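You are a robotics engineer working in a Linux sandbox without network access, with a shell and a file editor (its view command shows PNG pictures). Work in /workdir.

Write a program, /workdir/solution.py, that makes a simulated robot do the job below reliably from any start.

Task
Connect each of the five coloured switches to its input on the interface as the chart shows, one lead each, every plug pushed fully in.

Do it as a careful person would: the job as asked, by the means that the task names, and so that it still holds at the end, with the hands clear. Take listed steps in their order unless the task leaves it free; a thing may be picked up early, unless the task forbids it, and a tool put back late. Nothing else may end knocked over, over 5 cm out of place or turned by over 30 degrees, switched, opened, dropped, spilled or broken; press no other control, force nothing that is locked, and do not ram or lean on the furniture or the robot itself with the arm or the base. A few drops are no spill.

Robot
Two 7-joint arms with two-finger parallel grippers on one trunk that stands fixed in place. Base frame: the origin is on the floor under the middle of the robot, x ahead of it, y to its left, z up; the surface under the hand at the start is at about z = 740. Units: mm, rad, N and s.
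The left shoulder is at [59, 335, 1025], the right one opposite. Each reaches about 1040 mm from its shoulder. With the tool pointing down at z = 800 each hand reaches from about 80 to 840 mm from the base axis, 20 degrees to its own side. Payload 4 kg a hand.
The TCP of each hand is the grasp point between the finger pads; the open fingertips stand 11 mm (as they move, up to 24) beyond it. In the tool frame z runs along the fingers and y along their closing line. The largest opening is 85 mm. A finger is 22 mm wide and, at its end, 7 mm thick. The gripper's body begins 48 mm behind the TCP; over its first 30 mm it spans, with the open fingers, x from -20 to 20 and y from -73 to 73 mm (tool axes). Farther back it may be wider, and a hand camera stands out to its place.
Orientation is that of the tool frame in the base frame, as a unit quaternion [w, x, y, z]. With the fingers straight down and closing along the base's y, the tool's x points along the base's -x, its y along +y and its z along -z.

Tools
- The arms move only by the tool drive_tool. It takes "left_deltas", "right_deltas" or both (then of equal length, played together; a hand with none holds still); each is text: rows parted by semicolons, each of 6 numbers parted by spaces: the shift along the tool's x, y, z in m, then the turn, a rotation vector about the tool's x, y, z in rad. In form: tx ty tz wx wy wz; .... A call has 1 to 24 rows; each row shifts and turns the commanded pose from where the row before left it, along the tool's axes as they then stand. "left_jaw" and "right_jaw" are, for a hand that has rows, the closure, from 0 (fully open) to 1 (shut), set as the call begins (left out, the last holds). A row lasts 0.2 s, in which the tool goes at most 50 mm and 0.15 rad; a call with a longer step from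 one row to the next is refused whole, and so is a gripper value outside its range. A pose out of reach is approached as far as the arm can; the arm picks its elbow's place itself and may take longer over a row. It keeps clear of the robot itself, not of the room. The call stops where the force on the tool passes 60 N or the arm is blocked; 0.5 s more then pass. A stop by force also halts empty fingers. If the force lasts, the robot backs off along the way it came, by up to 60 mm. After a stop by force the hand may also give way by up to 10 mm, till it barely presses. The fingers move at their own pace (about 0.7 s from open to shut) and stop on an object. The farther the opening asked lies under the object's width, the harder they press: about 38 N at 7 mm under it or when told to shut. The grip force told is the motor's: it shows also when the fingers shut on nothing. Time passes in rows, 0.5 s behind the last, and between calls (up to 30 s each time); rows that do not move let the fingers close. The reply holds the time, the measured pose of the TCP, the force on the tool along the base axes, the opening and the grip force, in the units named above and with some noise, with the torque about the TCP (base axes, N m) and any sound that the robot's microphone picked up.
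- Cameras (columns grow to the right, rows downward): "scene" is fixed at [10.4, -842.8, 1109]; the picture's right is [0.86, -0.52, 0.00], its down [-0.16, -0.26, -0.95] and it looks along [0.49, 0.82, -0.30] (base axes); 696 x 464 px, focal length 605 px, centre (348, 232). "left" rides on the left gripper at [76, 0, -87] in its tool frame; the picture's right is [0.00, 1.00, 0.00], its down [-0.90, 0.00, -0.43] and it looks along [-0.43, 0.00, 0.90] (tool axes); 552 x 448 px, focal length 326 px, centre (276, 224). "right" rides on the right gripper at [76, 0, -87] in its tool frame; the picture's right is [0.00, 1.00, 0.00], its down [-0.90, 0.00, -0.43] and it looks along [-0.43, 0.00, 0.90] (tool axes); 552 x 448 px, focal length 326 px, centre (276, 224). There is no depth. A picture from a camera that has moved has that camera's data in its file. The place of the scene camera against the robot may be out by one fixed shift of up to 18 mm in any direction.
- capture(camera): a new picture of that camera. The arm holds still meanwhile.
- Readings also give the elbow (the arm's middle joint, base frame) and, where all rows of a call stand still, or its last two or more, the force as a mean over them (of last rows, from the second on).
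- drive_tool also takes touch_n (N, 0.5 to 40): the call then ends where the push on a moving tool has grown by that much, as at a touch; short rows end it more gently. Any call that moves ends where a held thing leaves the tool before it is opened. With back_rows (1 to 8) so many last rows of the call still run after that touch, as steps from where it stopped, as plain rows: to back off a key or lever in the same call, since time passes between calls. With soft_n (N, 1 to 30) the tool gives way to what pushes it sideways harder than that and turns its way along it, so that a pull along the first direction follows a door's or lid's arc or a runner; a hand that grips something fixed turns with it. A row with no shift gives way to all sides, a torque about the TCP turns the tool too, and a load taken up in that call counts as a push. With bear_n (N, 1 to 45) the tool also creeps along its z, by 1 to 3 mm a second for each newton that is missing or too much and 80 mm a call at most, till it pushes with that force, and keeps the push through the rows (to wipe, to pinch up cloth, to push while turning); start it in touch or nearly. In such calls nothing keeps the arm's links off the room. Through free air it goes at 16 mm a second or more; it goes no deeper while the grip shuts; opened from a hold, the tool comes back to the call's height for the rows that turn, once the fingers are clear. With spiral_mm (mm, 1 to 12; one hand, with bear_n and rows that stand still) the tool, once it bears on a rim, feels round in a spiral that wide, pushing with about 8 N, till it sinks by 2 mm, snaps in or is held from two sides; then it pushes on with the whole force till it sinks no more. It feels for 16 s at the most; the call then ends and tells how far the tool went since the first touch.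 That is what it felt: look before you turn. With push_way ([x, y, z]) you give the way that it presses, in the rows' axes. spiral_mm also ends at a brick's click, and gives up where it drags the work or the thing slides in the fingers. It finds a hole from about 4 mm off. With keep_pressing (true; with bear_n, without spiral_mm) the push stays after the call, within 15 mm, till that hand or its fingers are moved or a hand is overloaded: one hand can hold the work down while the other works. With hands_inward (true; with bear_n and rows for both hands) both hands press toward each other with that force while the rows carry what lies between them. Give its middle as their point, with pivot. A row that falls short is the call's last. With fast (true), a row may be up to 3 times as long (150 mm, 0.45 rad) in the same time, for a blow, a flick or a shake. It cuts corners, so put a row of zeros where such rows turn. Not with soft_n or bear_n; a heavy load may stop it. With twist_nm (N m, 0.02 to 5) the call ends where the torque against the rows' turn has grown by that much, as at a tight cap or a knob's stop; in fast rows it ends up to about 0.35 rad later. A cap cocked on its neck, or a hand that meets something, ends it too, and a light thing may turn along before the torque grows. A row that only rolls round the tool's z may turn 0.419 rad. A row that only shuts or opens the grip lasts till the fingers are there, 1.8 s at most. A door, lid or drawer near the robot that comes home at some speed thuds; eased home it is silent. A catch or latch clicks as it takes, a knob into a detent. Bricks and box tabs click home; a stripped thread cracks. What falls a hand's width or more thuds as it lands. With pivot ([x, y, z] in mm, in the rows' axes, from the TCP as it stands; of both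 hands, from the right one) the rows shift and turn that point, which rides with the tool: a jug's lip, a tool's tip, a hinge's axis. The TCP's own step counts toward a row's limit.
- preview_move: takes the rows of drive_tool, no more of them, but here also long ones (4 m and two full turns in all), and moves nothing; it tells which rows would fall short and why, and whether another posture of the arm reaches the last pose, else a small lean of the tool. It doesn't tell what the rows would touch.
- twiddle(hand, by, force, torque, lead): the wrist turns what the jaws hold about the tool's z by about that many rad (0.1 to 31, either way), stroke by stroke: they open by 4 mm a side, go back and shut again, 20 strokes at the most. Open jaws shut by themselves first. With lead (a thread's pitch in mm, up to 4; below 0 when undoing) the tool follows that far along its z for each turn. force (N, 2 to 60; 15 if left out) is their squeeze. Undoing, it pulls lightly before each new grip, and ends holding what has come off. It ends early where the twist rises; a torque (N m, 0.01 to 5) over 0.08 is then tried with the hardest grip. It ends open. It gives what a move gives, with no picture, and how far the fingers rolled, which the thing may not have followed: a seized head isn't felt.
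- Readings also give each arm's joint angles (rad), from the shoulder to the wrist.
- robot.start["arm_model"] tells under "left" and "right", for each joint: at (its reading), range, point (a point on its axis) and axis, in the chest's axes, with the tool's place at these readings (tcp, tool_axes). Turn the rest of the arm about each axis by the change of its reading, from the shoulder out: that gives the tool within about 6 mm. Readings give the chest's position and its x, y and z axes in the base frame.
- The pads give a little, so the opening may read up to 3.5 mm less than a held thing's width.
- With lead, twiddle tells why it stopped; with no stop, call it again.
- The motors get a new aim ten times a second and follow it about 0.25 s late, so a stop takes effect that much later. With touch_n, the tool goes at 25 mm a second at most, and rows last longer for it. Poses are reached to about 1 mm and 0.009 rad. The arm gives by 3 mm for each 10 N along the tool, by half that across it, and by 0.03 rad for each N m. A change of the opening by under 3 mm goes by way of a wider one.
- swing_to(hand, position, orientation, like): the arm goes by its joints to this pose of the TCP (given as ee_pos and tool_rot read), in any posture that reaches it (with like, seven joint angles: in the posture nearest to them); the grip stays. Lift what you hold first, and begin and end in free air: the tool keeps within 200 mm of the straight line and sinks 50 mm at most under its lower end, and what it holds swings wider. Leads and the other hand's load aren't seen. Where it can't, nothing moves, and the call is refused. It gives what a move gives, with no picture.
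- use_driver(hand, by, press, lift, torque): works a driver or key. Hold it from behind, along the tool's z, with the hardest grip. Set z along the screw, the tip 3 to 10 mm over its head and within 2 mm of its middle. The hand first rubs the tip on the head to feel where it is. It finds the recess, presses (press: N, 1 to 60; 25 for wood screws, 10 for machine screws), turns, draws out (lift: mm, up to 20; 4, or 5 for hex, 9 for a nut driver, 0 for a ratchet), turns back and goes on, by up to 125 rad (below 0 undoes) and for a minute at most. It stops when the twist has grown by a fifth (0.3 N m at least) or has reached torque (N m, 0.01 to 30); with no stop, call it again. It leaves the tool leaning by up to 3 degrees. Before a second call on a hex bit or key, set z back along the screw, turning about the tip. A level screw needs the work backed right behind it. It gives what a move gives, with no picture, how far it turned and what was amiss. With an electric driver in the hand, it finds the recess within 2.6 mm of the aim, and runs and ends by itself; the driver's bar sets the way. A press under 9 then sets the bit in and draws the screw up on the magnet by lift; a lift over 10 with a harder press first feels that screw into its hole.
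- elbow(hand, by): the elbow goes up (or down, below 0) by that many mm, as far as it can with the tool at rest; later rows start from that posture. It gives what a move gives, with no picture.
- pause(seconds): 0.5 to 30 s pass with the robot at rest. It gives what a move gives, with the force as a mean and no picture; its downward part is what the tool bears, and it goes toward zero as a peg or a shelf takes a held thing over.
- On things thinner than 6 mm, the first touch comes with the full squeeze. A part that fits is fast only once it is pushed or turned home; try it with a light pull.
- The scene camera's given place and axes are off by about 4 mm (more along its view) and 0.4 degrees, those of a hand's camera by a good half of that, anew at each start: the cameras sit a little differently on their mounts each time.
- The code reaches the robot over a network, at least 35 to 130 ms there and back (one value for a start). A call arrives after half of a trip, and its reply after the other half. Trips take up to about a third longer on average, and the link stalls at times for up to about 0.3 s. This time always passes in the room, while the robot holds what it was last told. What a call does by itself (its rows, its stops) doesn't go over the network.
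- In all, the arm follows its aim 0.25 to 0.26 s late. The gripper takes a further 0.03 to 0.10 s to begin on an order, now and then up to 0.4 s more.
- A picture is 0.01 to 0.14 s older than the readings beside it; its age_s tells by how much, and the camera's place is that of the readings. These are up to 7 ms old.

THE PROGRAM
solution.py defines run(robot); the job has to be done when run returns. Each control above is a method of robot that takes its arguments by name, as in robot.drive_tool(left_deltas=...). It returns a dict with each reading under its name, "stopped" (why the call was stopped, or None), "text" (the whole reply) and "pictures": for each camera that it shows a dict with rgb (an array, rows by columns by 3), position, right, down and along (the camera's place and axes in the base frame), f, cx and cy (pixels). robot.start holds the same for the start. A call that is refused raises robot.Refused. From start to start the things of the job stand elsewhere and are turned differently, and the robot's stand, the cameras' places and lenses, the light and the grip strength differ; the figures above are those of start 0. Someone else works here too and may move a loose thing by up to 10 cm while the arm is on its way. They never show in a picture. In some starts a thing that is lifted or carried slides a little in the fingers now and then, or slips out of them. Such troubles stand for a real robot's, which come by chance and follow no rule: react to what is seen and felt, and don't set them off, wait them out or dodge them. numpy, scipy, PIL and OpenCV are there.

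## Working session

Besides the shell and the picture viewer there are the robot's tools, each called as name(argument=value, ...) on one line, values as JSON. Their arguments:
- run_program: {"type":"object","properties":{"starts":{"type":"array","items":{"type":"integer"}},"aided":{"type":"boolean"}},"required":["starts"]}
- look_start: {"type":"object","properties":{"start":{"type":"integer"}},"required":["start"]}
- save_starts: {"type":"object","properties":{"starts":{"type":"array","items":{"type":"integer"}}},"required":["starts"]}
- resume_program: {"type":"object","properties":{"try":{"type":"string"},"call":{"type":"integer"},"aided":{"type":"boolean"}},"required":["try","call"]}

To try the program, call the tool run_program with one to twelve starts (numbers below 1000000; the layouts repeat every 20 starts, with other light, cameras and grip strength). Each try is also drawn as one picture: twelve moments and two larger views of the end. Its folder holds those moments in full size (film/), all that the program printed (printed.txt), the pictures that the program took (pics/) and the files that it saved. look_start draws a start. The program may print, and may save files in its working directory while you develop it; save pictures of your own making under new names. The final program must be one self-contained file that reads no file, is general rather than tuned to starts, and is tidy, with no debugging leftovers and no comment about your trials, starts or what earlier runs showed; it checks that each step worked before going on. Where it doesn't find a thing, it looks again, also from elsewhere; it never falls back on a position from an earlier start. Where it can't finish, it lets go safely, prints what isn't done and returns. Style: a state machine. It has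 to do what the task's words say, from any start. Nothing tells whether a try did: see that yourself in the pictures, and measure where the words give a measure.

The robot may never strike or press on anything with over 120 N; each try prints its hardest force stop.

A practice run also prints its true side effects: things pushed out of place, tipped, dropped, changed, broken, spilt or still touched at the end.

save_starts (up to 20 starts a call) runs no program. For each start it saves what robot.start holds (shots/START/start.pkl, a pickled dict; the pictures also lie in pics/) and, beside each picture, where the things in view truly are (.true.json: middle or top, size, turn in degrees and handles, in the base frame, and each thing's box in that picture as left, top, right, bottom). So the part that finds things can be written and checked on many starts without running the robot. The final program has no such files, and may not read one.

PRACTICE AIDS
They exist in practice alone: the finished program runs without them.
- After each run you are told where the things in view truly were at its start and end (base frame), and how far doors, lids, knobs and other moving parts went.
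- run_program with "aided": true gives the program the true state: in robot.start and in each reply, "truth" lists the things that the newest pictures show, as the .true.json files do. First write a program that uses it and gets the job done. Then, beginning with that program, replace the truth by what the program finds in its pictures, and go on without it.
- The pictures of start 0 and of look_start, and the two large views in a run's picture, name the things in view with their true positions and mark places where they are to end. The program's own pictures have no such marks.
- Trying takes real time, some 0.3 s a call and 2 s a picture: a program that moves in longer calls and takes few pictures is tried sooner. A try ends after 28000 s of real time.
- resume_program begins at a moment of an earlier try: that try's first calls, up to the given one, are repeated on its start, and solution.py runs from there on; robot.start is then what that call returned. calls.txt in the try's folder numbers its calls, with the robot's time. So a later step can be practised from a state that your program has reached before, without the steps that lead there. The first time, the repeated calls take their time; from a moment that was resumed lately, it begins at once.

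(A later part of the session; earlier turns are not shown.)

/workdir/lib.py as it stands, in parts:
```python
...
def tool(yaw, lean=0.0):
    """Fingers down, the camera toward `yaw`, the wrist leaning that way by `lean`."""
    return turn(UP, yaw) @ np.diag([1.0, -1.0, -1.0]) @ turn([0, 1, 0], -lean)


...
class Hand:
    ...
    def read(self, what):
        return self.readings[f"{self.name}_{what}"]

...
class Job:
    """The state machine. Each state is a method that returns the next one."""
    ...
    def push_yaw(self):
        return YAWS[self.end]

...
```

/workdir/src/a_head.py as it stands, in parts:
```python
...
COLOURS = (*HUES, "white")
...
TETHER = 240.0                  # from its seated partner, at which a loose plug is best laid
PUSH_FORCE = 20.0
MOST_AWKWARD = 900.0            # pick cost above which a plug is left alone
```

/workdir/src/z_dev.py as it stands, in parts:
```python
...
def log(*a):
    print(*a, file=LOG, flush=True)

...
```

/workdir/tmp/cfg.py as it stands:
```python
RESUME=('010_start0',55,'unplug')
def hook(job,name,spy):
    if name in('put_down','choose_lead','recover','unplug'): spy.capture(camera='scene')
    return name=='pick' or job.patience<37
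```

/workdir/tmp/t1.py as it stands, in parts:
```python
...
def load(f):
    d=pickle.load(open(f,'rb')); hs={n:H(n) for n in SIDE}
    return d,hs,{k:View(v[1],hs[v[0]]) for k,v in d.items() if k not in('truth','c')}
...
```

```bash
cd /workdir && cat src/f_job.py; cat src/z_dev.py; cat tmp/sum.sh
```

```text
# ---------------------------------------------------------------- the job

class Job:
    """The state machine. Each state is a method that returns the next one."""

    def __init__(self, robot):
        self.robot = robot
        readings = dict(robot.start)
        self.hands = [Hand(robot, name, readings) for name in SIDE]
        self.switches = self.inputs = self.chart = None
        self.seated = set()         # of (colour, "input" or "switch")
        self.colour = None          # that the lead in work is for
        self.giver = self.taker = None
        self.plug = None            # the lying plug to be picked up next
        self.held = None            # the plug in the frame of the hand that holds it
        self.spot = None            # where the lead's loose end was laid
        self.before = None          # the table there, before it was laid
        self.failed_picks = []
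        self.doubted = None         # the end of that lead which does not look seated
        self.pressed = Counter()
        self.failures = Counter()   # of each state, since a plug last went in
        self.failed = None          # the state that failed last
        self.patience = 40

    def run(self, state):
        while state:
            try:
                state = state()
            except (Trouble, self.robot.Refused) as trouble:
                print(f"{state.__name__}: {trouble}")
                self.failed = state.__name__
                self.failures[self.failed] += 1
                self.patience -= 1
                if self.failed == "finish":
                    break
                state = self.recover if self.patience > 0 and max(self.failures.values()) < 8 else self.finish

    # -- places

    @property
    def tethered(self):
        """Whether the lead in work has its first plug in, and only that."""
        return (self.colour, "input") in self.seated and (self.colour, "switch") not in self.seated

    @property
    def end(self):
        """The end of the lead in work that goes in next."""
        return "switch" if self.tethered else "input"

    def socket(self, colour, end):
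        return self.switches[colour] if end == "switch" else self.inputs[self.chart[colour]]

    def place(self, ahead, aside, height):
        """A place given from the interface's middle socket."""
        return np.array([*self.inputs[3][:2] + (ahead, aside), height])

    def aside(self, point):
        return point[1] - self.inputs[3][1]

    def room(self, points):
        """How far these places are from the interface and the switch bank."""
        gaps = []
        for row, (before, behind, half) in ((self.inputs, INTERFACE_SIZE), (self.switches, BANK_SIZE)):
            row = np.array(sorted(row.values(), key=lambda socket: socket[1]))
            left = unit(row[4] - row[0])
            ahead, aside = (points - row[2]) @ np.cross(left, UP), (points - row[2]) @ left
            gaps.append(np.hypot(ahead - np.clip(ahead, -before, behind), aside - np.clip(aside, -half, half)))
        return np.min(gaps, 0)

    def meeting(self):
        """Where the plug changes hands."""
        return self.place(-35, self.giver.side * 110, CARRY_HEIGHT)

    def next_plug(self):
        """The state to go on with when both hands are empty."""
        if self.tethered:
            return self.find_other_end if self.failures["pick"] < 4 else self.unplug
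        if (self.colour, "switch") in self.seated and (self.colour, "input") not in self.seated:
            return self.unplug
        return self.choose_lead

    def set_giver(self, hand):
        self.giver, self.taker = self.hands if hand is self.hands[0] else self.hands[::-1]

    def rise(self, hand, height=CLEAR_HEIGHT, **options):
        if hand.aim[0][2] < height - 15:
            hand.move([*hand.aim[0][:2], height], **{"step": 40, **options})

    def stand_by(self, hand, aside=330, **options):
        """Take an empty hand out of the other's way."""
        self.rise(hand, CARRY_HEIGHT - 20)
        hand.move(self.place(20, hand.side * aside, 1020), tool(-hand.side * 90), **options)

    # -- states: getting to know the desk

    def survey(self):
        """Find the two rows of sockets, looking with both hands from several sides."""
        attempt = self.failures["survey"]
        left, right = self.hands
        left.move([430, 420, 1060], tool(-120))
        for ahead, aside in ((480, 0), (480, -180), (480, 150), (620, 0), (360, 0)):
            view = right.look(np.array([ahead, aside, BANK_TOP]), 420 - 20 * attempt, 180, 18)
            bank = even_row(find_rings(view), (60, 120), 7)
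            if bank is not None:
                break
        else:
            raise Trouble("the switch bank was not found")
        middle, views = bank[2] - [47, 0, 0], []
        for hand in (right, left):
            for distance, yaw, lean in ((270, 180, 22), (290, -hand.side * 90, -15), (260, 0, -10)):
                views.append(hand.look(middle, distance + 12 * attempt, yaw, lean - 3 * attempt))
            hand.move([420, middle[1] + hand.side * 400, 1040], tool(-hand.side * 90))
        self.switches, self.inputs = survey_sockets(views)
        return self.read_plan

    def read_plan(self):
        """Read the chart that stands behind the switches."""
        hand, lean = self.hands[0], 50 - 3 * self.failures["read_plan"]
        for aside, distance in ((110, 400), (0, 450), (220, 400), (-120, 450), (110, 330)):
            self.chart = read_chart(hand.look(self.place(350, aside, 850), distance, 180, lean))
            if self.chart:
                print("chart:", self.chart)
                return self.choose_lead
        raise Trouble("the chart could not be read")

    # -- states: from the table into the socket

    def pick_cost(self, hand, plug, table):
        """How awkward a lying plug is to pick up."""
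        pose = hand.pick_pose(plug)
        room = self.room(plug.face + np.outer([10, 0, -10], plug.axis)).min()
        if pose is None or room < 24:
            return np.inf
        slant = np.degrees(np.arccos(min(-pose[1][2, 2], 1)))
        failed = sum(np.linalg.norm(plug.face - place) < 15 for place in self.failed_picks)
        return (1500 * table.clutter(plug) + 6 * slant + 3 * max(50 - room, 0) + 250 * failed
                + 0.5 * abs(self.aside(plug.face)))

    def choose_lead(self):
        """Find a free lead, the nearest and clearest first, and the colour that it is for."""
        colours = [c for c in COLOURS if (c, "input") not in self.seated]
        if not colours:
            return self.inspect
        attempt = self.failures["choose_lead"]
        places = [(20, 270), (20, 500)] + [(-60, 60), (200, 400), (0, 650)] * (attempt > 0)
        for hand in self.hands if self.giver is None else (self.giver, self.taker):
            self.set_giver(hand)
            if self.taker.side * self.aside(self.taker.aim[0]) < 300:
                self.stand_by(self.taker)
            for ahead, aside in places:
                target = self.place(ahead, hand.side * (aside - 15 * attempt), TABLE_TOP)
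                table = TableMap(hand.look(target, 400, -hand.side * 90))
                plugs = [(self.pick_cost(hand, plug, table), plug) for plug in table.plugs()]
                cost, self.plug = min(plugs, key=lambda p: p[0], default=(np.inf, None))
                if cost < MOST_AWKWARD:
                    # Inputs on the lead's own side first, and of those the innermost.
                    beside = {c: hand.side * self.aside(self.socket(c, "input")) for c in colours}
                    self.colour = min(colours, key=lambda c: (beside[c] < -10, abs(beside[c])))
                    return self.pick
        raise Trouble("no free lead was found")

    def pick(self):
        """Pick a lying plug up by the front of its barrel."""
        hand, middle = self.giver, middle_of(self.plug)
        self.failed_picks.append(self.plug.face)
        first = hand.look(middle, 260, heading(-self.plug.axis), roll=18, gap=PICK_GAP)
        near = [p for p in TableMap(first).plugs() if np.linalg.norm(middle_of(p) - middle) < 15]
        if not near or hand.pick_pose(near[0]) is None:
            raise Trouble("the plug is no longer where it was")
        pos, rot = hand.pick_pose(near[0])
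        hand.move(pos + 75 * UP, rot, step=40, rest=1)
        plug, contrast = fit_plug(near[0], [first, hand.picture()], UP, (4, 5, 4), (4, 6))
        if min(contrast) < LEAST_CONTRAST or hand.pick_pose(plug) is None:
            raise Trouble("the plug is no longer where it was")
        pos, rot = hand.pick_pose(plug)
        hand.move(pos + 9 * UP, rot, step=25)
        hand.settle()
        if hand.move(pos - 3 * UP, step=3, touch_n=3):
            hand.shift(0.8 * UP, step=3)
        hand.grip(0)
        hand.check_hold()
        self.held = to_tool(plug, [*hand.pose[0][:2], pos[2]], rot)
        self.rise(hand, CARRY_HEIGHT, step=35)
        hand.check_hold()
        self.failed_picks.pop()
        return self.hand_over if self.tethered else self.lay_out

    def clear_spot(self, hand, table):
        """A place for the loose end, and the way from there toward the socket."""
        socket = self.socket(self.colour, "input")
        spots = np.array([self.place(ahead, hand.side * aside, TABLE_TOP + BARREL_RADIUS)
                          for ahead in range(-90, 61, 10) for aside in range(200, 341, 10)])
        ways = unit((socket - [20, 0, 0] - spots) * [1, 1, 0])
        trails = spots[:, None] + ways[:, None] * np.arange(0, 61, 15)[:, None]
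        free = np.minimum(table.clearance(trails), self.room(trails)).min(1)

        def merit(k):
            stretch = np.linalg.norm((spots[k] - socket)[:2])
            slack = hand.slack(spots[k] + 20 * UP, tool(0))
            return min(free[k], 45) + 0.5 * min(slack, 10) - 0.2 * abs(stretch - TETHER)

        best = max(range(len(spots)), key=merit)
        return spots[best], ways[best]

    def lay_out(self):
        """Lift the whole lead and lay its loose end down where it can be found again."""
        hand, high = self.giver, TABLE_TOP + HANG_LENGTH + 55
        self.rise(hand, high)
        hand.move(self.place(-35, hand.side * 440, high), tool(0, -20), step=35, rest=2)
        hand.check_hold()
        self.before = TableMap(hand.picture())
        self.spot, way = self.clear_spot(hand, self.before)
        above = self.spot - OVERHANG * way
        hand.move([*above[:2], high], tool(heading(way)), step=30, rest=2)
        hand.move([*above[:2], TABLE_TOP + HANG_LENGTH], step=25)
        run = np.linalg.norm((self.meeting() - above)[:2])
        hand.move([*(above + run * way)[:2], CARRY_HEIGHT + 30], step=30)
        hand.check_hold()
        return self.hand_over

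    def hand_over(self):
        """The other hand takes the plug from behind, along its axis."""
        giver, taker = self.giver, self.taker
        rot = tool(-giver.side * 90, -45)
        giver.move(self.meeting() - rot @ self.held.face, rot, step=35, rest=1)
        giver.check_hold()
        pos, rot = giver.pose
        plug = to_base(self.held, pos, rot)
        rear = self.held.face - 0.75 * BARREL_LENGTH * self.held.axis
        play = TAKE_PLAY + 2 * self.failures["hand_over"]
        pos, rot = pos + rot @ [FINGER_HALF_WIDTH + play + FINGER_REACH, 0, rear[2]], -rot[:, ::-1]
        taker.move(pos - 70 * rot[:, 2], rot, gap=TAKE_GAP)
        taker.move(pos, step=20)
        taker.settle()
        giver.check_hold()
        taker.grip(0)
        taker.check_hold()
        self.held = to_tool(plug, *taker.pose)
        giver.grip(TAKE_GAP)
        giver.shift(-50 * giver.aim[1][:, 2], step=25)
        taker.check_hold()
        return self.measure

    def push_yaw(self):
        return YAWS[self.end]

    def measure(self):
        """See with the free hand's camera how the plug sits in the fingers."""
        giver, taker = self.giver, self.taker
        rot = tool(giver.side * 90, -45) @ turn(UP, 90 * giver.side * (1 if self.push_yaw() == 0 else -1))
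        taker.move(self.meeting() - rot @ self.held.face, rot, step=35)
        taker.check_hold()
        guess, views = to_base(self.held, *taker.pose), []
        for lean, roll in ((-45, 16), (-22, 10), (-55, 22), (-35, 0)):
            views.append(giver.look(self.meeting(), 150, -giver.side * 90, lean, -giver.side * roll, step=40))
            plug, contrast = fit_plug(guess, views, taker.pose[1][:, 0], (5, 6, 0), (15, 0), length=9)
            if np.sum(contrast) > 0.64 and max(contrast) > LEAST_CONTRAST:
                self.held = to_tool(plug, *taker.pose)
                self.stand_by(giver, max(330, 260 + giver.side * self.aside(self.socket(self.colour, self.end))))
                return self.insert
        raise Trouble("the held plug was not made out")

    def insert(self):
        """Push the plug into its socket, feeling for the hole, until it snaps home."""
        hand, socket = self.taker, self.socket(self.colour, self.end)
        rot = tool(self.push_yaw(), np.degrees(np.arctan2(self.held.axis[0], self.held.axis[2])))
        home = socket - rot @ self.held.face
        hand.move([*home[:2], CARRY_HEIGHT], rot, step=35)
        hand.move(home + (PIN_LENGTH + 4) * UP, step=25)
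        widest = 15 if self.end == "input" else min(18 + 5 * self.failures["insert"], 30)
        self.sweep(hand, home + (PIN_LENGTH + 1) * UP, widest)
        hand.check_hold()
        reply = hand.drive([hand.aim] * 2, bear_n=PUSH_FORCE, spiral_mm=4 + min(self.failures["insert"], 3),
                           push_way=list(self.held.axis))
        if "snap" not in reply["text"] or hand.pose[0][2] - home[2] > 2.5:
            raise Trouble("the plug did not go home")
        hand.grip(RELEASE_GAP)
        self.seated.add((self.colour, self.end))
        self.failures.clear()
        self.rise(hand, step=35)
        self.stand_by(hand)
        return self.next_plug()

    @staticmethod
    def sweep(hand, middle, widest):
        """Wipe cables off a socket with the pin, in a widening spiral just over the surface."""
        angles = 45 * np.arange(15) + 90 * hand.side
        radii = np.minimum(np.linspace(2, 2 * widest, len(angles)), widest)
        points = [*(middle + radii[:, None] * direction(angles)), middle + 2 * UP]
        hand.drive([(point, hand.aim[1]) for point in points])
        hand.settle()

    def find_other_end(self):
        """Find the loose plug of the lead whose first plug is seated: the one that is new there."""
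        hand, socket = self.giver, self.socket(self.colour, "input")
        way = unit((socket - self.spot) * [1, 1, 0])

        def misfit(plug):
            offset = (plug.face - self.spot) * [1, 1, 0]
            offset -= way * np.clip(offset @ way, 0, 80)
            return np.linalg.norm(offset) + abs(wrap(heading(-plug.axis) - heading(way)))

        for target in (self.spot + 30 * way, self.place(-70, hand.side * 100, TABLE_TOP),
                       self.place(0, hand.side * 340, TABLE_TOP)):
            table = TableMap(hand.look(target, 340, -hand.side * 90))
            new = sorted((p for p in table.plugs() if self.before.was_without(p) and self.room(p.face) > 0
                          and np.linalg.norm(p.face - socket) < HANG_LENGTH), key=misfit)
            is_plain = len(new) == 1 or (new and misfit(new[0]) < min(misfit(new[1]) - 40, 80))
            if is_plain and self.pick_cost(hand, new[0], table) < MOST_AWKWARD:
                self.plug = new[0]
                return self.pick
        print(f"the loose end of the {self.colour} lead cannot be picked up; starting that lead again")
        return self.unplug

    def inspect(self):
        """See that every plug still stands on its socket."""
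        hand = self.hands[0]
        self.stand_by(self.hands[1], 400)
        views = [hand.look(self.place(40, aside, INTERFACE_TOP), 260, 180, 38) for aside in (-70, 70)]
        for colour, end in sorted(self.seated):
            if any(shows_gap(view, self.socket(colour, end)) for view in views):
                self.colour, self.doubted = colour, end
                return self.press_home
        return self.finish

    # -- states: when something has gone wrong

    def recover(self):
        """Part the hands, and go on from what they still hold."""
        if self.chart is None:
            return self.survey if self.inputs is None else self.read_plan
        holder = next((hand for hand in (self.giver, self.taker) if hand.holds_plug), None)
        for hand in (self.taker, self.giver):
            if hand is not holder:
                if hand.gap < PICK_GAP - 5:
                    hand.grip(PICK_GAP)
                hand.shift(-60 * hand.aim[1][:, 2], step=25)
                self.stand_by(hand)
        if holder is None:
            return self.next_plug()
        self.rise(holder, CARRY_HEIGHT, step=20)
        if self.failures[self.failed] % 3:
            if self.failed in ("measure", "insert"):
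                return self.measure
            if self.failed == "hand_over" and holder is self.giver:
                return self.hand_over
        return self.put_down

    def grip_standing(self, socket, attempt):
        """Take hold of a plug that stands in a socket. Tells whether there was one."""
        self.set_giver(max(self.hands, key=lambda hand: hand.side * self.aside(socket)))
        self.stand_by(self.taker, 400)
        hand, rot = self.giver, tool(-self.giver.side * (0, 60, 120)[attempt % 3])
        self.held = Plug(np.array([0, 0, FINGER_REACH + PICK_LENGTH]), UP)
        pos = socket - rot @ self.held.face
        hand.move([*pos[:2], CLEAR_HEIGHT], rot, gap=TAKE_GAP)
        hand.move(pos + 35 * UP, step=25)
        hand.settle()
        if hand.move(pos, step=5, touch_n=8):
            raise Trouble("something is in the fingers' way")
        hand.grip(0)
        return hand.gap > BARREL_RADIUS

    def press_home(self):
        """Press on a plug that does not look seated. If it is gone, start that lead again."""
        end = self.colour, self.doubted
        self.pressed[end] += 1
        if self.pressed[end] > 3:
            raise Trouble(f"the {self.colour} lead's {self.doubted} plug does not stay in")
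        if self.grip_standing(self.socket(*end), self.pressed[end] - 1):
            self.giver.drive([self.giver.aim] * 8, bear_n=PUSH_FORCE)
        else:
            self.seated.discard(end)
        self.giver.grip(RELEASE_GAP)
        self.rise(self.giver, step=35)
        return self.inspect if end in self.seated else self.unplug

    def unplug(self):
        """Draw the seated plug of a half connected lead out again."""
        end = next(end for end in self.seated if end[0] == self.colour)
        if self.grip_standing(self.socket(*end), self.failures["unplug"]):
            self.giver.check_hold()
            self.giver.shift(40 * UP, step=8)
            self.giver.check_hold()
        self.seated.discard(end)
        return self.put_down

    def put_down(self):
        """Lay what a hand holds on the table and let go."""
        for hand in self.hands:
            if hand.holds_plug:
                side = self.giver.side if self.tethered else hand.side
                rot = tool(side * 90, -45) if self.held.axis[2] > 0.7 else tool(-side * 90)
                spot = self.spot if self.tethered else self.place(-30, side * 230, TABLE_TOP + BARREL_RADIUS)
                if not self.tethered:
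                    high = TABLE_TOP + HANG_LENGTH + 55
                    self.rise(hand, high, step=25)
                    hand.move(self.place(60, side * 480, high), step=30)
                pos = spot - rot @ self.held.face
                hand.move(pos + 150 * UP, rot, step=30)
                hand.move(pos + 25 * UP, step=25)
                hand.move(pos - 5 * UP, step=4, touch_n=3)
                hand.grip(TAKE_GAP)
                self.rise(hand)
                self.stand_by(hand)
        return self.next_plug()

    def finish(self):
        """Leave the hands empty and clear of the work."""
        if self.inputs is not None:
            self.put_down()
            for hand in self.hands:
                self.stand_by(hand, 400)
        return None


YAWS = {"input": 180, "switch": 0}


# ======== development harness ========
import pickle, time, os, sys
import glob as _glob
RESUME = None
exec(open('/workdir/tmp/cfg.py').read())
np.set_printoptions(precision=1, suppress=True, linewidth=170)
LOG = open('log.txt', 'w')
def log(*a):
    print(*a, file=LOG, flush=True)

class Spy:
    def __init__(s, robot):
        s.r = robot; s.start = robot.start; s.Refused = robot.Refused; s.n = RESUME[1] if RESUME else 0; s.truth = {}
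    def __getattr__(s, name):
        def call(**k):
            out = getattr(s.r, name)(**k); s.n += 1
            if name == 'capture':
                pickle.dump((k['camera'], out['pictures'][k['camera']], out.get('truth')), open(f'v{s.n:04d}.pkl', 'wb'))
                log(f'  [{s.n}] capture', k['camera'])
            elif 'clock' in out:
                h = 'left' if 'left_deltas' in k or k.get('hand') == 'left' else 'right'
                extra = [l for l in out['text'].split('\n') if 'heard' in l or 'since' in l or 'left the' in l]
                if 'spiral_mm' in k:
                    j = s.job; w, x, y, z = out[h + '_tool_rot']
                    log('  push face-socket', to_base(j.held, np.array(out[h + '_ee_pos']), Rotation.from_quat([x, y, z, w]).as_matrix()).face - j.socket(j.colour, j.end), 'snap' in out['text'], [l[-19:] for l in extra if 'since' in l])
                log(f'  [{s.n}] t{out["clock"]:.0f} {h[0]}', np.array(out[h + '_ee_pos']), 'F', np.array(out[h + '_wrist_force']),
                    'gap', out[h + '_finger_gap'], round(out[h + '_grasp_force']), 'q', np.array(out[h + '_joint angles']),
                    {a: b for a, b in k.items() if a.endswith('_n')} or '', (out['stopped'] or '')[:110], extra or '')
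            return out
        return call

def _state(self):
    d = dict(self.__dict__); d.pop('robot', None); return d
Job.__getstate__ = Hand.__getstate__ = _state
_fit = fit_plug
def fit_plug(guess, views, across, shifts, tilts, length=BARREL_LENGTH):
    p, c = _fit(guess, views, across, shifts, tilts, length)
    if len(views) > 1 or length != BARREL_LENGTH or shifts[1]:
        log('  fit', p.face, 'yaw', round(heading(p.axis)), 'rise', round(np.degrees(np.arcsin(p.axis[2])), 1), 'moved', p.face - guess.face, 'turned', round(np.degrees(np.arccos(min(1, p.axis @ guess.axis))), 1), 'c', [round(float(x), 2) for x in c])
    return p, c

class _U(pickle.Unpickler):
    def find_class(s, m, n):
        return globals()[n] if n in ('Job', 'Hand', 'View', 'TableMap', 'Plug') else super().find_class(m, n)

def run(robot):
    import types
    me = types.ModuleType('devsol'); sys.modules['devsol'] = me
    for c in (Job, Hand, View, TableMap, Plug):
        c.__module__ = 'devsol'; setattr(me, c.__name__, c)
    spy = Spy(robot); t0 = time.time()
    if RESUME:
        job, first = _U(open(f'/workdir/runs/{RESUME[0]}/s{RESUME[1]:04d}.pkl', 'rb')).load()
        job.robot = spy
        for k, v in Job(spy).__dict__.items(): job.__dict__.setdefault(k, v)
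        for h in job.hands: h.robot = spy
        if len(RESUME) > 2: first = RESUME[2]
    else:
        job, first = Job(spy), 'survey'
    def traced(name):
        f = getattr(job, name)
        def g():
            saved = {k: job.__dict__.pop(k) for k in STATES if k in job.__dict__}
            pickle.dump((job, name), open(f's{spy.n:04d}.pkl', 'wb')); job.__dict__.update(saved)
            log(f'== {name} @{spy.n} real {time.time() - t0:.0f}', job.colour, job.colour and job.end, 'held', job.held and (job.held.face, round(np.degrees(np.arctan2(job.held.axis[0], job.held.axis[2])), 1)), 'spot', job.spot)
            spy.job = job
            if hook(job, name, spy): return None
            try:
                return f()
            except Exception as e:
                log('  !!', repr(e)); raise
        g.__name__ = name
        return g
    for name in STATES:
        if hasattr(job, name): setattr(job, name, traced(name))
    job.run(getattr(job, first))
    print('seated', len(job.seated), 'calls', spy.n, 'real', round(time.time() - t0))

STATES = 'survey read_plan choose_lead pick lay_out hand_over measure insert find_other_end finish recover press_home unplug inspect clear_socket put_down give_up'.split()
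#!/bin/bash
# compact log: states, troubles, fits, pushes
grep -E "^==|!!|fit |push face|heard|stopped" /workdir/runs/$1*/log.txt | grep -v -E "touch_n.: 3|bear_n" | sed -E 's/ held .*//; s/gap ([0-9.]+) ([0-9]+) q \[[^]]*\]/g\1/; s/\{.bear_n.: [0-9.]+\} stopped in row [0-9]+ \((left|right) hand\): //; s/it sank and bears again, or is held from two sides; the commanded pose is now t?h?/sank/; s/the (left|right) tool went since the first touch//; s/ +/ /g' | awk '/^==/{printf "\n%s", $0; next}{printf " |%s", $0}' | cut -c1-${2:-260}
```

```bash
cd /workdir && cut -c1-230 runs/011_start0/log.txt | head -70; ls runs/011_start0 runs/010_start0 | head -80; nproc; free -g
```

```text
== unplug @55 real 0 white switch held (array([-0.1,  0. , 35.2]), np.float64(0.8)) spot [363.8 230.  746. ]
  [56] capture scene
  [57] t98 r [ 383.9 -414.9 1022.7] F [-0.6 -0.8 -0.7] gap 24.3 0 q [-0.1  0.1  0.1  1.8 -0.   1.2  1.9]   
  [58] t100 l [363.3 -20.1 966.9] F [ 0.7 -0.3 -0.4] gap 35.0 0 q [ 1.3  0.5  0.7  1.6 -0.4  1.2 -0.5]   
  [59] t102 l [363.9 -19.3 845.5] F [-0.5  1.4  0.7] gap 35.0 0 q [ 1.3  0.7  0.6  1.8 -0.5  0.9 -0.4]   
  [60] t103 l [362.8 -20.1 844.5] F [-0.6  0.1 -0.2] gap 35.0 0 q [ 1.3  0.7  0.6  1.8 -0.5  0.9 -0.4]   
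  [61] t105 l [363.5 -19.2 809. ] F [-0.5  0.3 -0.9] gap 35.0 0 q [ 1.2  0.7  0.6  1.8 -0.5  0.8 -0.4] {'touch_n': 8}  
  [62] t106 l [364.5 -20.  809.6] F [ 0.5 -0.7  1.4] gap 12.0 38 q [ 1.2  0.7  0.6  1.8 -0.5  0.8 -0.4]   
  [63] t108 l [364.3 -20.2 849.1] F [ 0.   0.3 -1. ] gap 12.0 38 q [ 1.3  0.7  0.7  1.8 -0.5  0.9 -0.4]   ['heard: pop']
== put_down @63 real 18 white input held (array([ 0. ,  0. , 34.3]), np.float64(0.0)) spot [363.8 230.  746. ]
  [64] capture scene
  [65] t112 l [ 360.6  -18.5 1215.2] F [ 0.7 -0.6 -0.1] gap 12.0 38 q [ 1.2  0.4  0.8  0.8 -0.3  2.  -0.6]   
  [66] t116 l [ 424.1  459.5 1215.6] F [-0.2  0.7 -0.7] gap 12.0 38 q [ 0.4  0.3  1.1  1.1 -0.3  1.9  0.6]   
  [67] t120 l [335.7 184.6 919. ] F [ 1.1  0.1 -0.3] gap 12.0 38 q [ 1.6  0.8  1.   1.8 -0.   1.3 -2.1]   
  [68] t122 l [332.3 185.6 795.7] F [ 1.7  0.6 -0.2] gap 12.0 38 q [ 1.5  1.1  0.9  1.9 -0.2  1.1 -2.1]   
  [69] t124 l [334.4 185.8 775.3] F [ 0.3  1.4 -0.5] gap 12.0 38 q [ 1.5  1.1  0.9  1.9 -0.2  1.  -2.1] {'touch_n': 3} stopped in row 7 (left hand): the force on the tool changed by as much as was asked; the commanded pose now li 
  [70] t125 l [334.3 185.6 775.4] F [-0.6 -0.7  1. ] gap 35.4 0 q [ 1.5  1.1  0.9  1.9 -0.2  1.  -2.1]   
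  [71] t127 l [335.3 186.4 970.4] F [-0.9  0.   0.1] gap 35.2 0 q [ 1.6  0.7  1.1  1.8  0.   1.4 -2.1]   
  [72] t131 l [ 383.6  310.6 1019.3] F [0.4 0.1 1. ] gap 35.5 0 q [-0.4  0.1 -0.5  1.9  0.   1.2  1.5]   
== choose_lead @72 real 72 white input held (array([ 0. ,  0. , 34.3]), np.float64(0.0)) spot [363.8 230.  746. ]
  [73] capture scene
  [74] t132 l [ 382.8  308.4 1039.6] F [-0.8 -0.4  0. ] gap 35.3 0 q [-0.6  0.1 -0.5  1.8 -0.2  1.3  1.7]   
  [75] capture left
== pick @75 real 78 white input held (array([ 0. ,  0. , 34.3]), np.float64(0.0)) spot [363.8 230.  746. ]
runs/010_start0:
calls.txt
film
film.png
log.txt
pics
printed.txt
s0000.pkl
s0017.pkl
s0019.pkl
s0022.pkl
s0032.pkl
s0038.pkl
s0045.pkl
s0049.pkl
s0055.pkl
s0058.pkl
s0067.pkl
s0073.pkl
s0077.pkl
s0084.pkl
s0089.pkl
s0099.pkl
s0105.pkl
s0112.pkl
s0116.pkl
s0123.pkl
s0126.pkl
s0135.pkl
s0141.pkl
s0145.pkl
s0152.pkl
s0159.pkl
s0169.pkl
s0175.pkl
s0182.pkl
s0186.pkl
s0193.pkl
s0196.pkl
s0206.pkl
s0213.pkl
s0217.pkl
s0221.pkl
s0225.pkl
s0229.pkl
s0236.pkl
s0245.pkl
s0255.pkl
s0261.pkl
s0268.pkl
s0272.pkl
s0279.pkl
s0282.pkl
s0292.pkl
s0299.pkl
s0303.pkl
s0309.pkl
s0314.pkl
s0324.pkl
s0330.pkl
s0337.pkl
s0341.pkl
s0348.pkl
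s0351.pkl
s0361.pkl
s0368.pkl
s0372.pkl
s0375.pkl
s0379.pkl
s0383.pkl
s0391.pkl
s0394.pkl
s0397.pkl
solution.py
v0003.pkl
v0005.pkl
v0007.pkl
v0009.pkl
v0012.pkl
v0014.pkl
2
               total        used        free      shared  buff/cache   available
Mem:               3           0           3           0           0           3
Swap:              0           0           0
```

```bash
cd /workdir && tmp/sum.sh 010_start0 230; head -30 runs/010_start0/calls.txt | cut -c1-200
```

```text
== survey @0 real 0 None None
== read_plan @17 real 32 None None
== choose_lead @19 real 37 None None
== pick @22 real 43 white input | fit [302.1 187.7 745.4] yaw 175 rise -0.5 moved [-0.1 0.1 -0.6] turned 0.6 c 0.51
== lay_out @32 real 63 white input
== hand_over @38 real 94 white input
== measure @45 real 116 white input | fit [328.5 89. 922.9] yaw 91 rise -45.0 moved [-0.5 -0.6 0.6] turned 1.3 c 0.73
== insert @49 real 136 white input
== find_other_end @55 real 163 white switch
== pick @58 real 168 white switch | fit [358.1 169.6 747.4] yaw 96 rise -0.6 moved [-0.4 -0.3 1.4] turned 1.3 c 0.38
== hand_over @67 real 188 white switch
== measure @73 real 211 white switch | fit [330. 88.9 921. ] yaw 111 rise -43.1 moved [ 1. -0.8 0.8] turned 14.1 c 0.5
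== insert @77 real 233 white switch
== choose_lead @84 real 272 white input
== pick @89 real 280 blue input | fit [261.5 328.4 744.5] yaw 173 rise 0.2 moved [-0.3 0.1 -1.5] turned 1.0 c 0.37
== lay_out @99 real 299 blue input
== hand_over @105 real 327 blue input
== measure @112 real 341 blue input | fit [328.5 90.3 920.1] yaw 75 rise -44.2 moved [-0.9 -1.2 1.2] turned 1.2 c 0.7
== insert @116 real 358 blue input
== find_other_end @123 real 388 blue switch
== pick @126 real 393 blue switch | fit [372.1 224.3 745.4] yaw 96 rise 0.2 moved [ 0.1 0.3 -0.6] turned 0.4 c 0.4
== hand_over @135 real 413 blue switch
== measure @141 real 432 blue switch | fit [329.2 90.2 919.7] yaw 95 rise -44.7 moved [-0.5 -0.9 0.9] turned 4.4 c 0.74
== insert @145 real 452 blue switch
== choose_lead @152 real 483 blue input
== pick @159 real 497 green input | fit [457.7 405.4 744.8] yaw -177 rise 0.1 moved [-0.1 0.4 -1.2] turned 0.1 c 0.47
== lay_out @169 real 518 green input
== hand_over @175 real 547 green input
== measure @182 real 561 green input | fit [327.4 88.1 919.9] yaw 92 rise -45.4 moved [-0.6 -0.6 0.6] turned 1.2 c 0.7
== insert @186 real 574 green input
== find_other_end @193 real 596 green switch
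== pick @196 real 602 green switch | fit [367. 277.3 743.8] yaw 101 rise 0.2 moved [ 0.1 0.7 -2.2] turned 0.5 c 0.39
== hand_over @206 real 621 green switch
== measure @213 real 641 green switch | fit [328.7 88.2 921.8] yaw 87 rise -44.6 moved [ 0.6 -1.1 1.1] turned 1.9 c 0.76
== insert @217 real 663 green switch | !! Trouble('the plug did not go home')
== recover @221 real 744 green switch
== measure @225 real 754 green switch | fit [327.6 88.8 917.1] yaw 90 rise -45.3 moved [-0.6 -0.4 0.4] turned 1.4 c 0.76
== insert @229 real 773 green switch
== choose_lead @236 real 809 green input
== pick @245 real 828 red input | fit [ 250.7 -213.7 743.6] yaw 171 rise -0.1 moved [-0.7 0.5 -2.4] turned 0.1 c 0.45
== lay_out @255 real 849 red input
== hand_over @261 real 881 red input
== measure @268 real 907 red input | fit [ 328.7 -129. 920.9] yaw -79 rise -44.3 moved [-0.9 0.6 0.6] turned 1.4 c 0.72
== insert @272 real 926 red input
== find_other_end @279 real 960 red switch
== pick @282 real 965 red switch | fit [ 373.9 -284.1 745.1] yaw -83 rise 1.8 moved [-0.3 0. -0.9] turned 1.9 c 0.38
== hand_over @292 real 983 red switch
== measure @299 real 1003 red switch | fit [ 329.5 -130.4 920.6] yaw -88 rise -45.2 moved [-0.2 0.2 0.2] turned 0.7 c 0.74
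== insert @303 real 1020 red switch
== choose_lead @309 real 1057 red input
== pick @314 real 1068 yellow input | fit [ 389.1 -406.6 744.9] yaw 158 rise 0.3 moved [ 0.2 0.6 -1.1] turned 0.7 c 0.43
== lay_out @324 real 1090 yellow input
== hand_over @330 real 1124 yellow input
== measure @337 real 1148 yellow input | fit [ 327.6 -130. 919.7] yaw -94 rise -44.9 moved [-0.8 -0.3 -0.3] turned 2.8 c 0.7
== insert @341 real 1167 yellow input
== find_other_end @348 real 1214 yellow switch
== pick @351 real 1220 yellow switch | fit [ 353.7 -266.9 745.9] yaw -89 rise 0.8 moved [-0.2 0. -0.1] turned 1.0 c 0.39
== hand_over @361 real 1242 yellow switch
== measure @368 real 1263 yellow switch | fit [ 330.2 -130.1 920.6] yaw -95 rise -44.9 moved [0.4 0.2 0.2] turned 4.4 c 0.48
== insert @372 real 1281 yellow switch | !! Trouble('the plug did not go home')
== recover @375 real 1369 yellow switch
== measure @379 real 1390 yellow switch | fit [ 328.2 -129.3 917.8] yaw -87 rise -45.3 moved [1.8 0.5 0.5] turned 5.7 c 0.73
== insert @383 real 1410 yellow switch
== choose_lead @391 real 1462 yellow input
== finish @394 real 1466 yellow input
== put_down @397 real 1469 yellow input
1 1.8 s drive_tool
2 3.2 s drive_tool
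3 3.3 s capture
4 5.0 s drive_tool
5 5.1 s capture
6 7.6 s drive_tool
7 7.7 s capture
8 11.2 s drive_tool
9 11.3 s capture
10 15.1 s drive_tool
11 17.5 s drive_tool
12 17.6 s capture
13 20.1 s drive_tool
14 20.2 s capture
15 23.5 s drive_tool
16 23.6 s capture
17 27.1 s drive_tool
18 33.8 s drive_tool
19 33.9 s capture
20 34.2 s capture
21 37.6 s drive_tool
22 37.7 s capture
23 43.1 s drive_tool
24 43.2 s capture
25 46.3 s drive_tool
26 46.5 s capture
27 47.8 s drive_tool
28 48.6 s drive_tool
29 50.4 s drive_tool
30 51.2 s drive_tool
```

```bash
cd /workdir && ls shots/0 shots/0/pics; python -c "
import json,glob
f=sorted(glob.glob('shots/0/pics/*scene*.true.json'))[0]
d=json.load(open(f))
for t in (d if isinstance(d,list) else d.get('things',d)):
    print(str(t)[:230])
"; cat runs/010_start0/printed.txt
```

```text
shots/0:
pics
start.pkl

shots/0/pics:
000_left.json
000_left.png
000_left.true.json
000_right.json
000_right.png
000_right.true.json
000_scene.json
000_scene.png
000_scene.true.json
{'name': 'jack lead', 'centre': [585.0, 431.0, 742.0], 'corners': [[665.0, 417.0, 742.0], [664.0, 446.0, 742.0], [489.0, 447.0, 746.0], [491.0, 407.0, 746.0]], 'top_z': 746.0, 'box': [235, 203, 308, 216]}
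{'name': 'jack plug', 'centre': [467.0, 446.0, 746.0], 'size': [12.0, 12.0, 49.0], 'yaw': 82.0, 'tilt': 90, 'foot_top_z': [740.0, 752.0], 'box': [215, 210, 235, 216]}
{'name': 'jack plug', 'centre': [469.0, 406.0, 746.0], 'size': [12.0, 12.0, 49.0], 'yaw': 57.0, 'tilt': 90, 'foot_top_z': [740.0, 752.0], 'box': [222, 214, 242, 220]}
{'name': 'jack lead', 'centre': [392.0, 330.0, 742.0], 'corners': [[472.0, 331.0, 742.0], [300.0, 363.0, 746.0], [295.0, 324.0, 746.0], [468.0, 303.0, 742.0]], 'top_z': 746.0, 'box': [163, 226, 252, 240]}
{'name': 'jack plug', 'centre': [278.0, 366.0, 746.0], 'size': [12.0, 12.0, 49.0], 'yaw': 72.0, 'tilt': 90, 'foot_top_z': [740.0, 752.0], 'box': [138, 231, 163, 238]}
{'name': 'jack plug', 'centre': [273.0, 327.0, 746.0], 'size': [12.0, 12.0, 49.0], 'yaw': 46.0, 'tilt': 90, 'foot_top_z': [740.0, 752.0], 'box': [139, 236, 165, 244]}
{'name': 'jack lead', 'centre': [428.0, 225.0, 742.0], 'corners': [[508.0, 236.0, 742.0], [496.0, 263.0, 742.0], [339.0, 224.0, 746.0], [335.0, 184.0, 746.0]], 'top_z': 746.0, 'box': [203, 232, 274, 256]}
{'name': 'jack plug', 'centre': [317.0, 226.0, 746.0], 'size': [12.0, 12.0, 49.0], 'yaw': 74.0, 'tilt': 90, 'foot_top_z': [740.0, 752.0], 'box': [176, 247, 203, 254]}
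{'name': 'jack plug', 'centre': [313.0, 187.0, 746.0], 'size': [12.0, 12.0, 49.0], 'yaw': 61.0, 'tilt': 90, 'foot_top_z': [740.0, 752.0], 'box': [181, 253, 208, 261]}
{'name': 'jack lead', 'centre': [375.0, -255.0, 742.0], 'corners': [[455.0, -257.0, 742.0], [284.0, -219.0, 746.0], [278.0, -259.0, 746.0], [450.0, -285.0, 742.0]], 'top_z': 746.0, 'box': [274, 335, 412, 370]}
{'name': 'jack plug', 'centre': [262.0, -216.0, 746.0], 'size': [12.0, 12.0, 49.0], 'yaw': 71.0, 'tilt': 90, 'foot_top_z': [740.0, 752.0], 'box': [235, 351, 274, 364]}
{'name': 'jack plug', 'centre': [256.0, -255.0, 746.0], 'size': [12.0, 12.0, 49.0], 'yaw': 53.0, 'tilt': 90, 'foot_top_z': [740.0, 752.0], 'box': [242, 366, 283, 380]}
{'name': 'jack lead', 'centre': [501.0, -473.0, 742.0], 'corners': [[579.0, -491.0, 742.0], [420.0, -419.0, 746.0], [405.0, -456.0, 746.0], [569.0, -517.0, 742.0]], 'top_z': 746.0, 'box': [464, 388, 629, 422]}
{'name': 'jack plug', 'centre': [399.0, -411.0, 746.0], 'size': [12.0, 12.0, 49.0], 'yaw': 58.0, 'tilt': 90, 'foot_top_z': [740.0, 752.0], 'box': [420, 395, 464, 408]}
{'name': 'jack plug', 'centre': [384.0, -448.0, 746.0], 'size': [12.0, 12.0, 49.0], 'yaw': 33.0, 'tilt': 90, 'foot_top_z': [740.0, 752.0], 'box': [431, 416, 477, 430]}
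{'name': 'red access switch', 'centre': [542.0, 150.0, 780.0], 'handles': [[542.0, 150.0, 787.0]], 'moves': 'slides', 'axis': [0.0, 0.0, -1.0], 'now': -0.0, 'shut_open': [0.0, 3.0], 'box': [299, 220, 330, 233]}
chart: {'green': 1, 'blue': 2, 'white': 3, 'yellow': 4, 'red': 5}
insert: the plug did not go home
insert: the plug did not go home
seated 10 calls 399 real 1471
```

View /workdir/runs/010_start0/film.png

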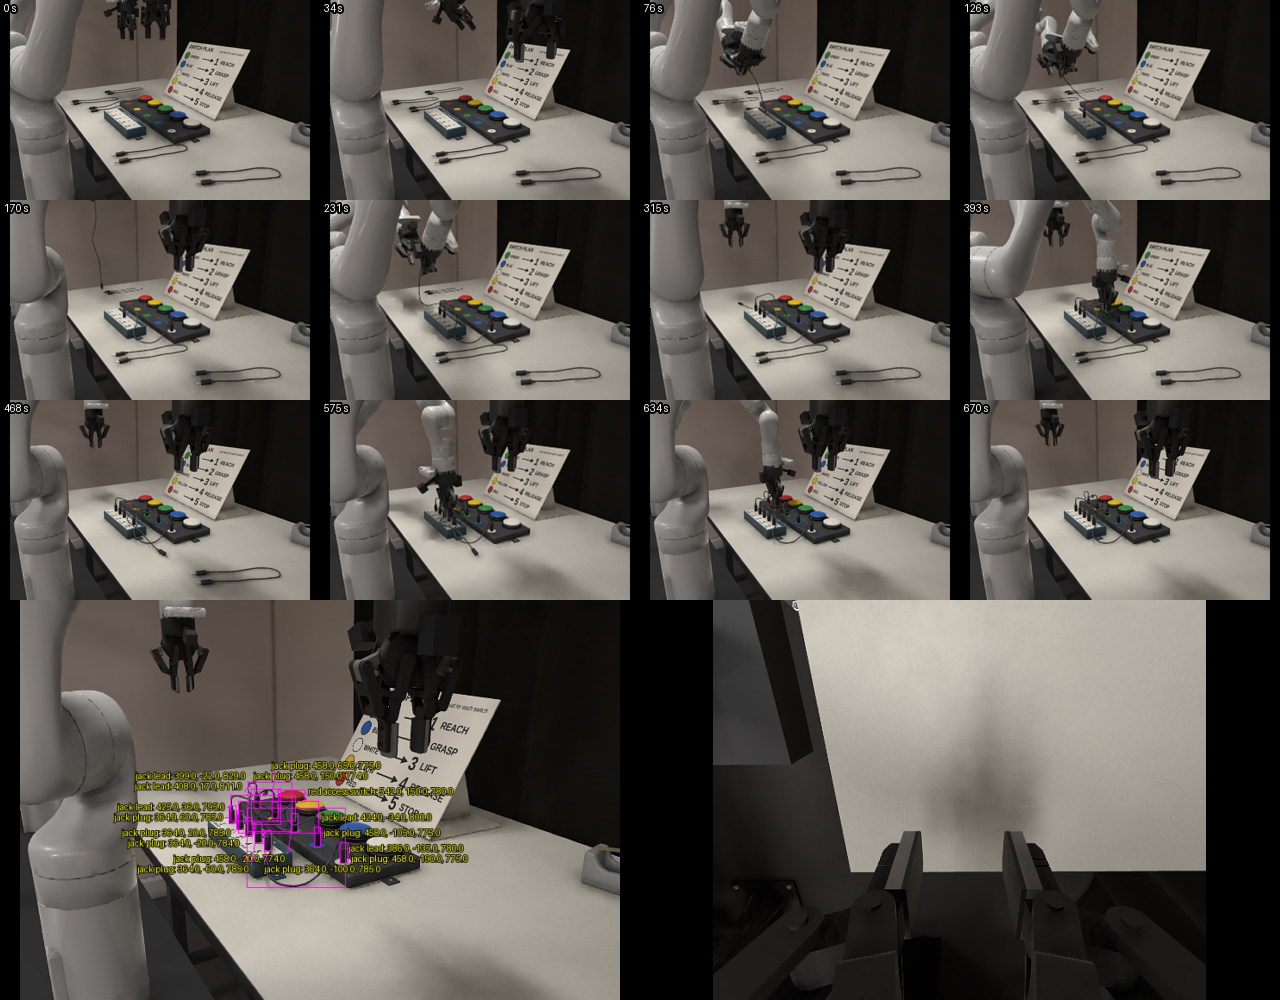

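```bash
cd /workdir && python - <<'E'
import re
p='src/f_job.py'; s=open(p).read()
s=s.replace('''

YAWS = {"input": 180, "switch": 0}
''','')
s=s.replace('''    def push_yaw(self):
        return YAWS[self.end]

''','')
s=s.replace('90 * giver.side * (1 if self.push_yaw() == 0 else -1))','90 * giver.side * (1 if self.end == "switch" else -1))')
s=s.replace('tool(self.push_yaw(), np','tool(PUSH_YAW[self.end], np')
open(p,'w').write(s.rstrip('\n')+'\n')
p='src/a_head.py'; s=open(p).read()
s=s.replace('PUSH_FORCE = 20.0\n','PUSH_FORCE = 20.0\nPUSH_YAW = {"input": 180.0, "switch": 0.0}      # keeps the camera off the other row of plugs\n')
open(p,'w').write(s)
open('src/z_final.py','w').write('''

def run(robot):
    job = Job(robot)
    job.run(job.survey)
    job.report()
''')
p='src/f_job.py'; s=open(p).read()
s+='''
    def report(self):
        undone = [f"the {colour} lead's {end} plug is not in" for colour in COLOURS for end in PUSH_YAW
                  if (colour, end) not in self.seated]
        print("not done: " + "; ".join(undone) if undone else "all five switches are connected")
'''
open(p,'w').write(s)
p='src/z_dev.py'; s=open(p).read()
s=s.replace("exec(open('/workdir/tmp/cfg.py').read())\n","#CFG\n").replace("    print('seated'","    job.report()\n    print('seated'")
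open(p,'w').write(s)
E
cat > build.sh <<'E'
#!/bin/bash
# build.sh [tail]: lib.py = all parts; solution.py = all parts (+ tail, with tmp/cfg.py inlined)
cd /workdir; cat $(ls src/[a-y]_*.py | grep -v view0) > lib.py
{ cat lib.py; [ -n "$1" ] && sed -e '/^#CFG/r tmp/cfg.py' src/$1; } > solution.py
python -c "import solution" ; rm -f log.txt
E
cat > tmp/cfg.py <<'E'
def hook(job,name,spy):
    return False
E
cp tmp/cfg.py tmp/cfg0.py; ./build.sh z_dev.py; tail -90 solution.py | head -30
```

```text
        return None

    def report(self):
        undone = [f"the {colour} lead's {end} plug is not in" for colour in COLOURS for end in PUSH_YAW
                  if (colour, end) not in self.seated]
        print("not done: " + "; ".join(undone) if undone else "all five switches are connected")


# ======== development harness ========
import pickle, time, os, sys
import glob as _glob
RESUME = None
#CFG
def hook(job,name,spy):
    return False
np.set_printoptions(precision=1, suppress=True, linewidth=170)
LOG = open('log.txt', 'w')
def log(*a):
    print(*a, file=LOG, flush=True)

class Spy:
    def __init__(s, robot):
        s.r = robot; s.start = robot.start; s.Refused = robot.Refused; s.n = RESUME[1] if RESUME else 0; s.truth = {}
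    def __getattr__(s, name):
        def call(**k):
            out = getattr(s.r, name)(**k); s.n += 1
            if name == 'capture':
                pickle.dump((k['camera'], out['pictures'][k['camera']], out.get('truth')), open(f'v{s.n:04d}.pkl', 'wb'))
                log(f'  [{s.n}] capture', k['camera'])
            elif 'clock' in out:
```

run_program(starts=[21])

```text
start 21: the program ran to its end; ended at 611 s after 354 calls; force stops 0; side effects: none; picture: runs/012_start21/film.png
truly, at the start (base frame, mm): jack lead middle [480.0, 496.0, 743.0]; jack plug middle [392.0, 577.0, 746.0], turned 56.0 degrees; jack plug middle [370.0, 544.0, 746.0], turned 55.0 degrees; jack lead middle [553.0, 465.0, 743.0]; jack plug middle [435.0, 448.0, 746.0], turned -88.0 degrees; jack plug middle [447.0, 409.0, 746.0], turned -67.0 degrees; jack lead middle [506.0, 317.0, 743.0]; jack plug middle [426.0, 303.0, 746.0], turned 44.0 degrees; jack plug middle [405.0, 268.0, 746.0], turned 19.0 degrees; jack lead middle [590.0, -248.0, 744.0]; jack plug middle [493.0, -176.0, 746.0], turned -126.0 degrees; jack plug middle [482.0, -205.0, 746.0], turned -121.0 degrees; jack lead middle [560.0, -233.0, 743.0]; jack plug middle [442.0, -254.0, 746.0], turned 106.0 degrees; jack plug middle [457.0, -292.0, 746.0], turned -68.0 degrees; white access switch middle [592.0, -90.0, 780.0], slid to -0.0 (shut 0.0, open 3.0)
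truly, at the end (base frame, mm): jack lead middle [454.0, 140.0, 809.0]; jack plug middle [508.0, 80.0, 775.0], turned 176.0 degrees; jack plug middle [414.0, 160.0, 785.0], turned -180.0 degrees; jack lead middle [481.0, 60.0, 797.0]; jack plug middle [508.0, -5.0, 775.0], turned -131.0 degrees; jack plug middle [414.0, 120.0, 785.0], turned -179.0 degrees; jack lead middle [471.0, 6.0, 794.0]; jack plug middle [508.0, -90.0, 775.0], turned 178.0 degrees; jack plug middle [414.0, 80.0, 785.0], turned 179.0 degrees; jack lead middle [479.0, 116.0, 818.0]; jack plug middle [508.0, 250.0, 775.0], turned -68.0 degrees; jack plug middle [414.0, 0.0, 785.0], turned 28.0 degrees; jack lead middle [445.0, 86.0, 813.0]; jack plug middle [414.0, 40.0, 785.0], turned 178.0 degrees; jack plug middle [508.0, 165.0, 775.0], turned 169.0 degrees; red access switch middle [592.0, 250.0, 780.0], slid to -0.0 (shut 0.0, open 3.0)
truly, parts that move: white access switch slides from 0 (shut) to 3 (open) mm: -0 at the start, -0 to -0 on the way, -0 at the end; blue access switch slides from 0 (shut) to 3 (open) mm: -0 at the start, -0 to -0 on the way, -0 at the end; green access switch slides from 0 (shut) to 3 (open) mm: -0 at the start, -0 to -0 on the way, -0 at the end; red access switch slides from 0 (shut) to 3 (open) mm: -0 at the start, -0 to -0 on the way, -0 at the end; yellow access switch slides from 0 (shut) to 3 (open) mm: -0 at the start, -0 to -0 on the way, -0 at the end
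chart: {'green': 1, 'blue': 2, 'white': 3, 'yellow': 4, 'red': 5}
all five switches are connected
seated 10 calls 354 real 1434
```

run_program(starts=[39])

```text
start 39: the program ran to its end; ended at 506 s after 322 calls; force stops 0; side effects: sw lead4 a is still touched; picture: runs/013_start39/film.png
truly, at the start (base frame, mm): jack lead middle [592.0, 388.0, 742.0]; jack plug middle [480.0, 429.0, 746.0], turned 69.0 degrees; jack plug middle [473.0, 390.0, 746.0], turned 44.0 degrees; jack lead middle [417.0, 261.0, 742.0]; jack plug middle [337.0, 350.0, 746.0], turned 41.0 degrees; jack plug middle [312.0, 318.0, 746.0], turned 15.0 degrees; jack lead middle [455.0, 190.0, 754.0]; jack plug middle [341.0, 220.0, 746.0], turned 83.0 degrees; jack plug middle [338.0, 180.0, 746.0], turned -40.0 degrees; jack lead middle [591.0, -375.0, 742.0]; jack plug middle [483.0, -324.0, 746.0], turned 64.0 degrees; jack plug middle [472.0, -362.0, 746.0], turned 39.0 degrees; jack lead middle [485.0, -428.0, 742.0]; jack plug middle [366.0, -417.0, 746.0], turned 84.0 degrees; jack plug middle [369.0, -457.0, 746.0], turned 59.0 degrees; blue access switch middle [592.0, -105.0, 780.0], slid to -0.0 (shut 0.0, open 3.0)
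truly, at the end (base frame, mm): jack lead middle [454.0, 29.0, 809.0]; jack plug middle [508.0, -20.0, 775.0], turned -174.0 degrees; jack plug middle [414.0, 60.0, 785.0], turned 169.0 degrees; jack lead middle [450.0, -24.0, 810.0]; jack plug middle [414.0, 20.0, 784.0], turned 179.0 degrees; jack plug middle [508.0, -105.0, 775.0], turned 27.0 degrees; jack lead middle [444.0, -122.0, 795.0]; jack plug middle [508.0, -190.0, 775.0], turned -145.0 degrees; jack plug middle [414.0, -20.0, 785.0], turned -179.0 degrees; jack lead middle [411.0, 230.0, 1041.0]; jack plug middle [407.0, 224.0, 829.0], turned -71.0 degrees; jack lead middle [485.0, -428.0, 742.0]; jack plug middle [366.0, -417.0, 746.0], turned 84.0 degrees; jack plug middle [369.0, -457.0, 746.0], turned 59.0 degrees; white access switch middle [592.0, -190.0, 780.0], slid to -0.0 (shut 0.0, open 3.0); blue access switch middle [592.0, -105.0, 780.0], slid to -0.0 (shut 0.0, open 3.0)
truly, parts that move: blue access switch slides from 0 (shut) to 3 (open) mm: -0 at the start, -0 to -0 on the way, -0 at the end; green access switch slides from 0 (shut) to 3 (open) mm: -0 at the start, -0 to -0 on the way, -0 at the end; white access switch slides from 0 (shut) to 3 (open) mm: -0 at the start, -0 to -0 on the way, -0 at the end; yellow access switch slides from 0 (shut) to 3 (open) mm: -0 at the start, -0 to -0 on the way, -0 at the end; red access switch slides from 0 (shut) to 3 (open) mm: -0 at the start, -0 to -0 on the way, -0 at the end
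chart: {'green': 1, 'blue': 2, 'white': 3, 'yellow': 4, 'red': 5}
insert: the left hand did not get to [414. -60. 920.]
insert: the left hand did not get to [414. -60. 920.]
insert: the left hand did not get to [414. -60. 920.]
put_down: the left hand did not get to [ 398.  -80. 1215.]
put_down: the left hand did not get to [ 399.  -77. 1215.]
put_down: the left hand did not get to [ 401.  -76. 1215.]
put_down: the left hand did not get to [ 402.  -75. 1215.]
put_down: the left hand did not get to [ 402.  -72. 1215.]
put_down: the left hand did not get to [384. 183. 921.]
put_down: the left hand did not get to [ 401.  235. 1215.]
put_down: the left hand did not get to [ 399.  238. 1215.]
finish: the left hand did not get to [ 397.  242. 1215.]
not done: the red lead's input plug is not in; the red lead's switch plug is not in; the yellow lead's input plug is not in; the yellow lead's switch plug is not in
seated 6 calls 322 real 947
```

```bash
cd /workdir; ls -la --time-style=full-iso runs/012*/s0000.pkl runs/013*/s0000.pkl runs/012*/log.txt runs/013*/log.txt
```

```text
-rw-r--r-- 1 agent agent   45500 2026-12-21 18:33:56.870341479 +0000 runs/012_start21/log.txt
-rw-r--r-- 1 agent agent 2458602 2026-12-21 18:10:03.338370038 +0000 runs/012_start21/s0000.pkl
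-rw-r--r-- 1 agent agent   42580 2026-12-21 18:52:18.098379432 +0000 runs/013_start39/log.txt
-rw-r--r-- 1 agent agent 2458603 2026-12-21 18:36:31.166346797 +0000 runs/013_start39/s0000.pkl
```

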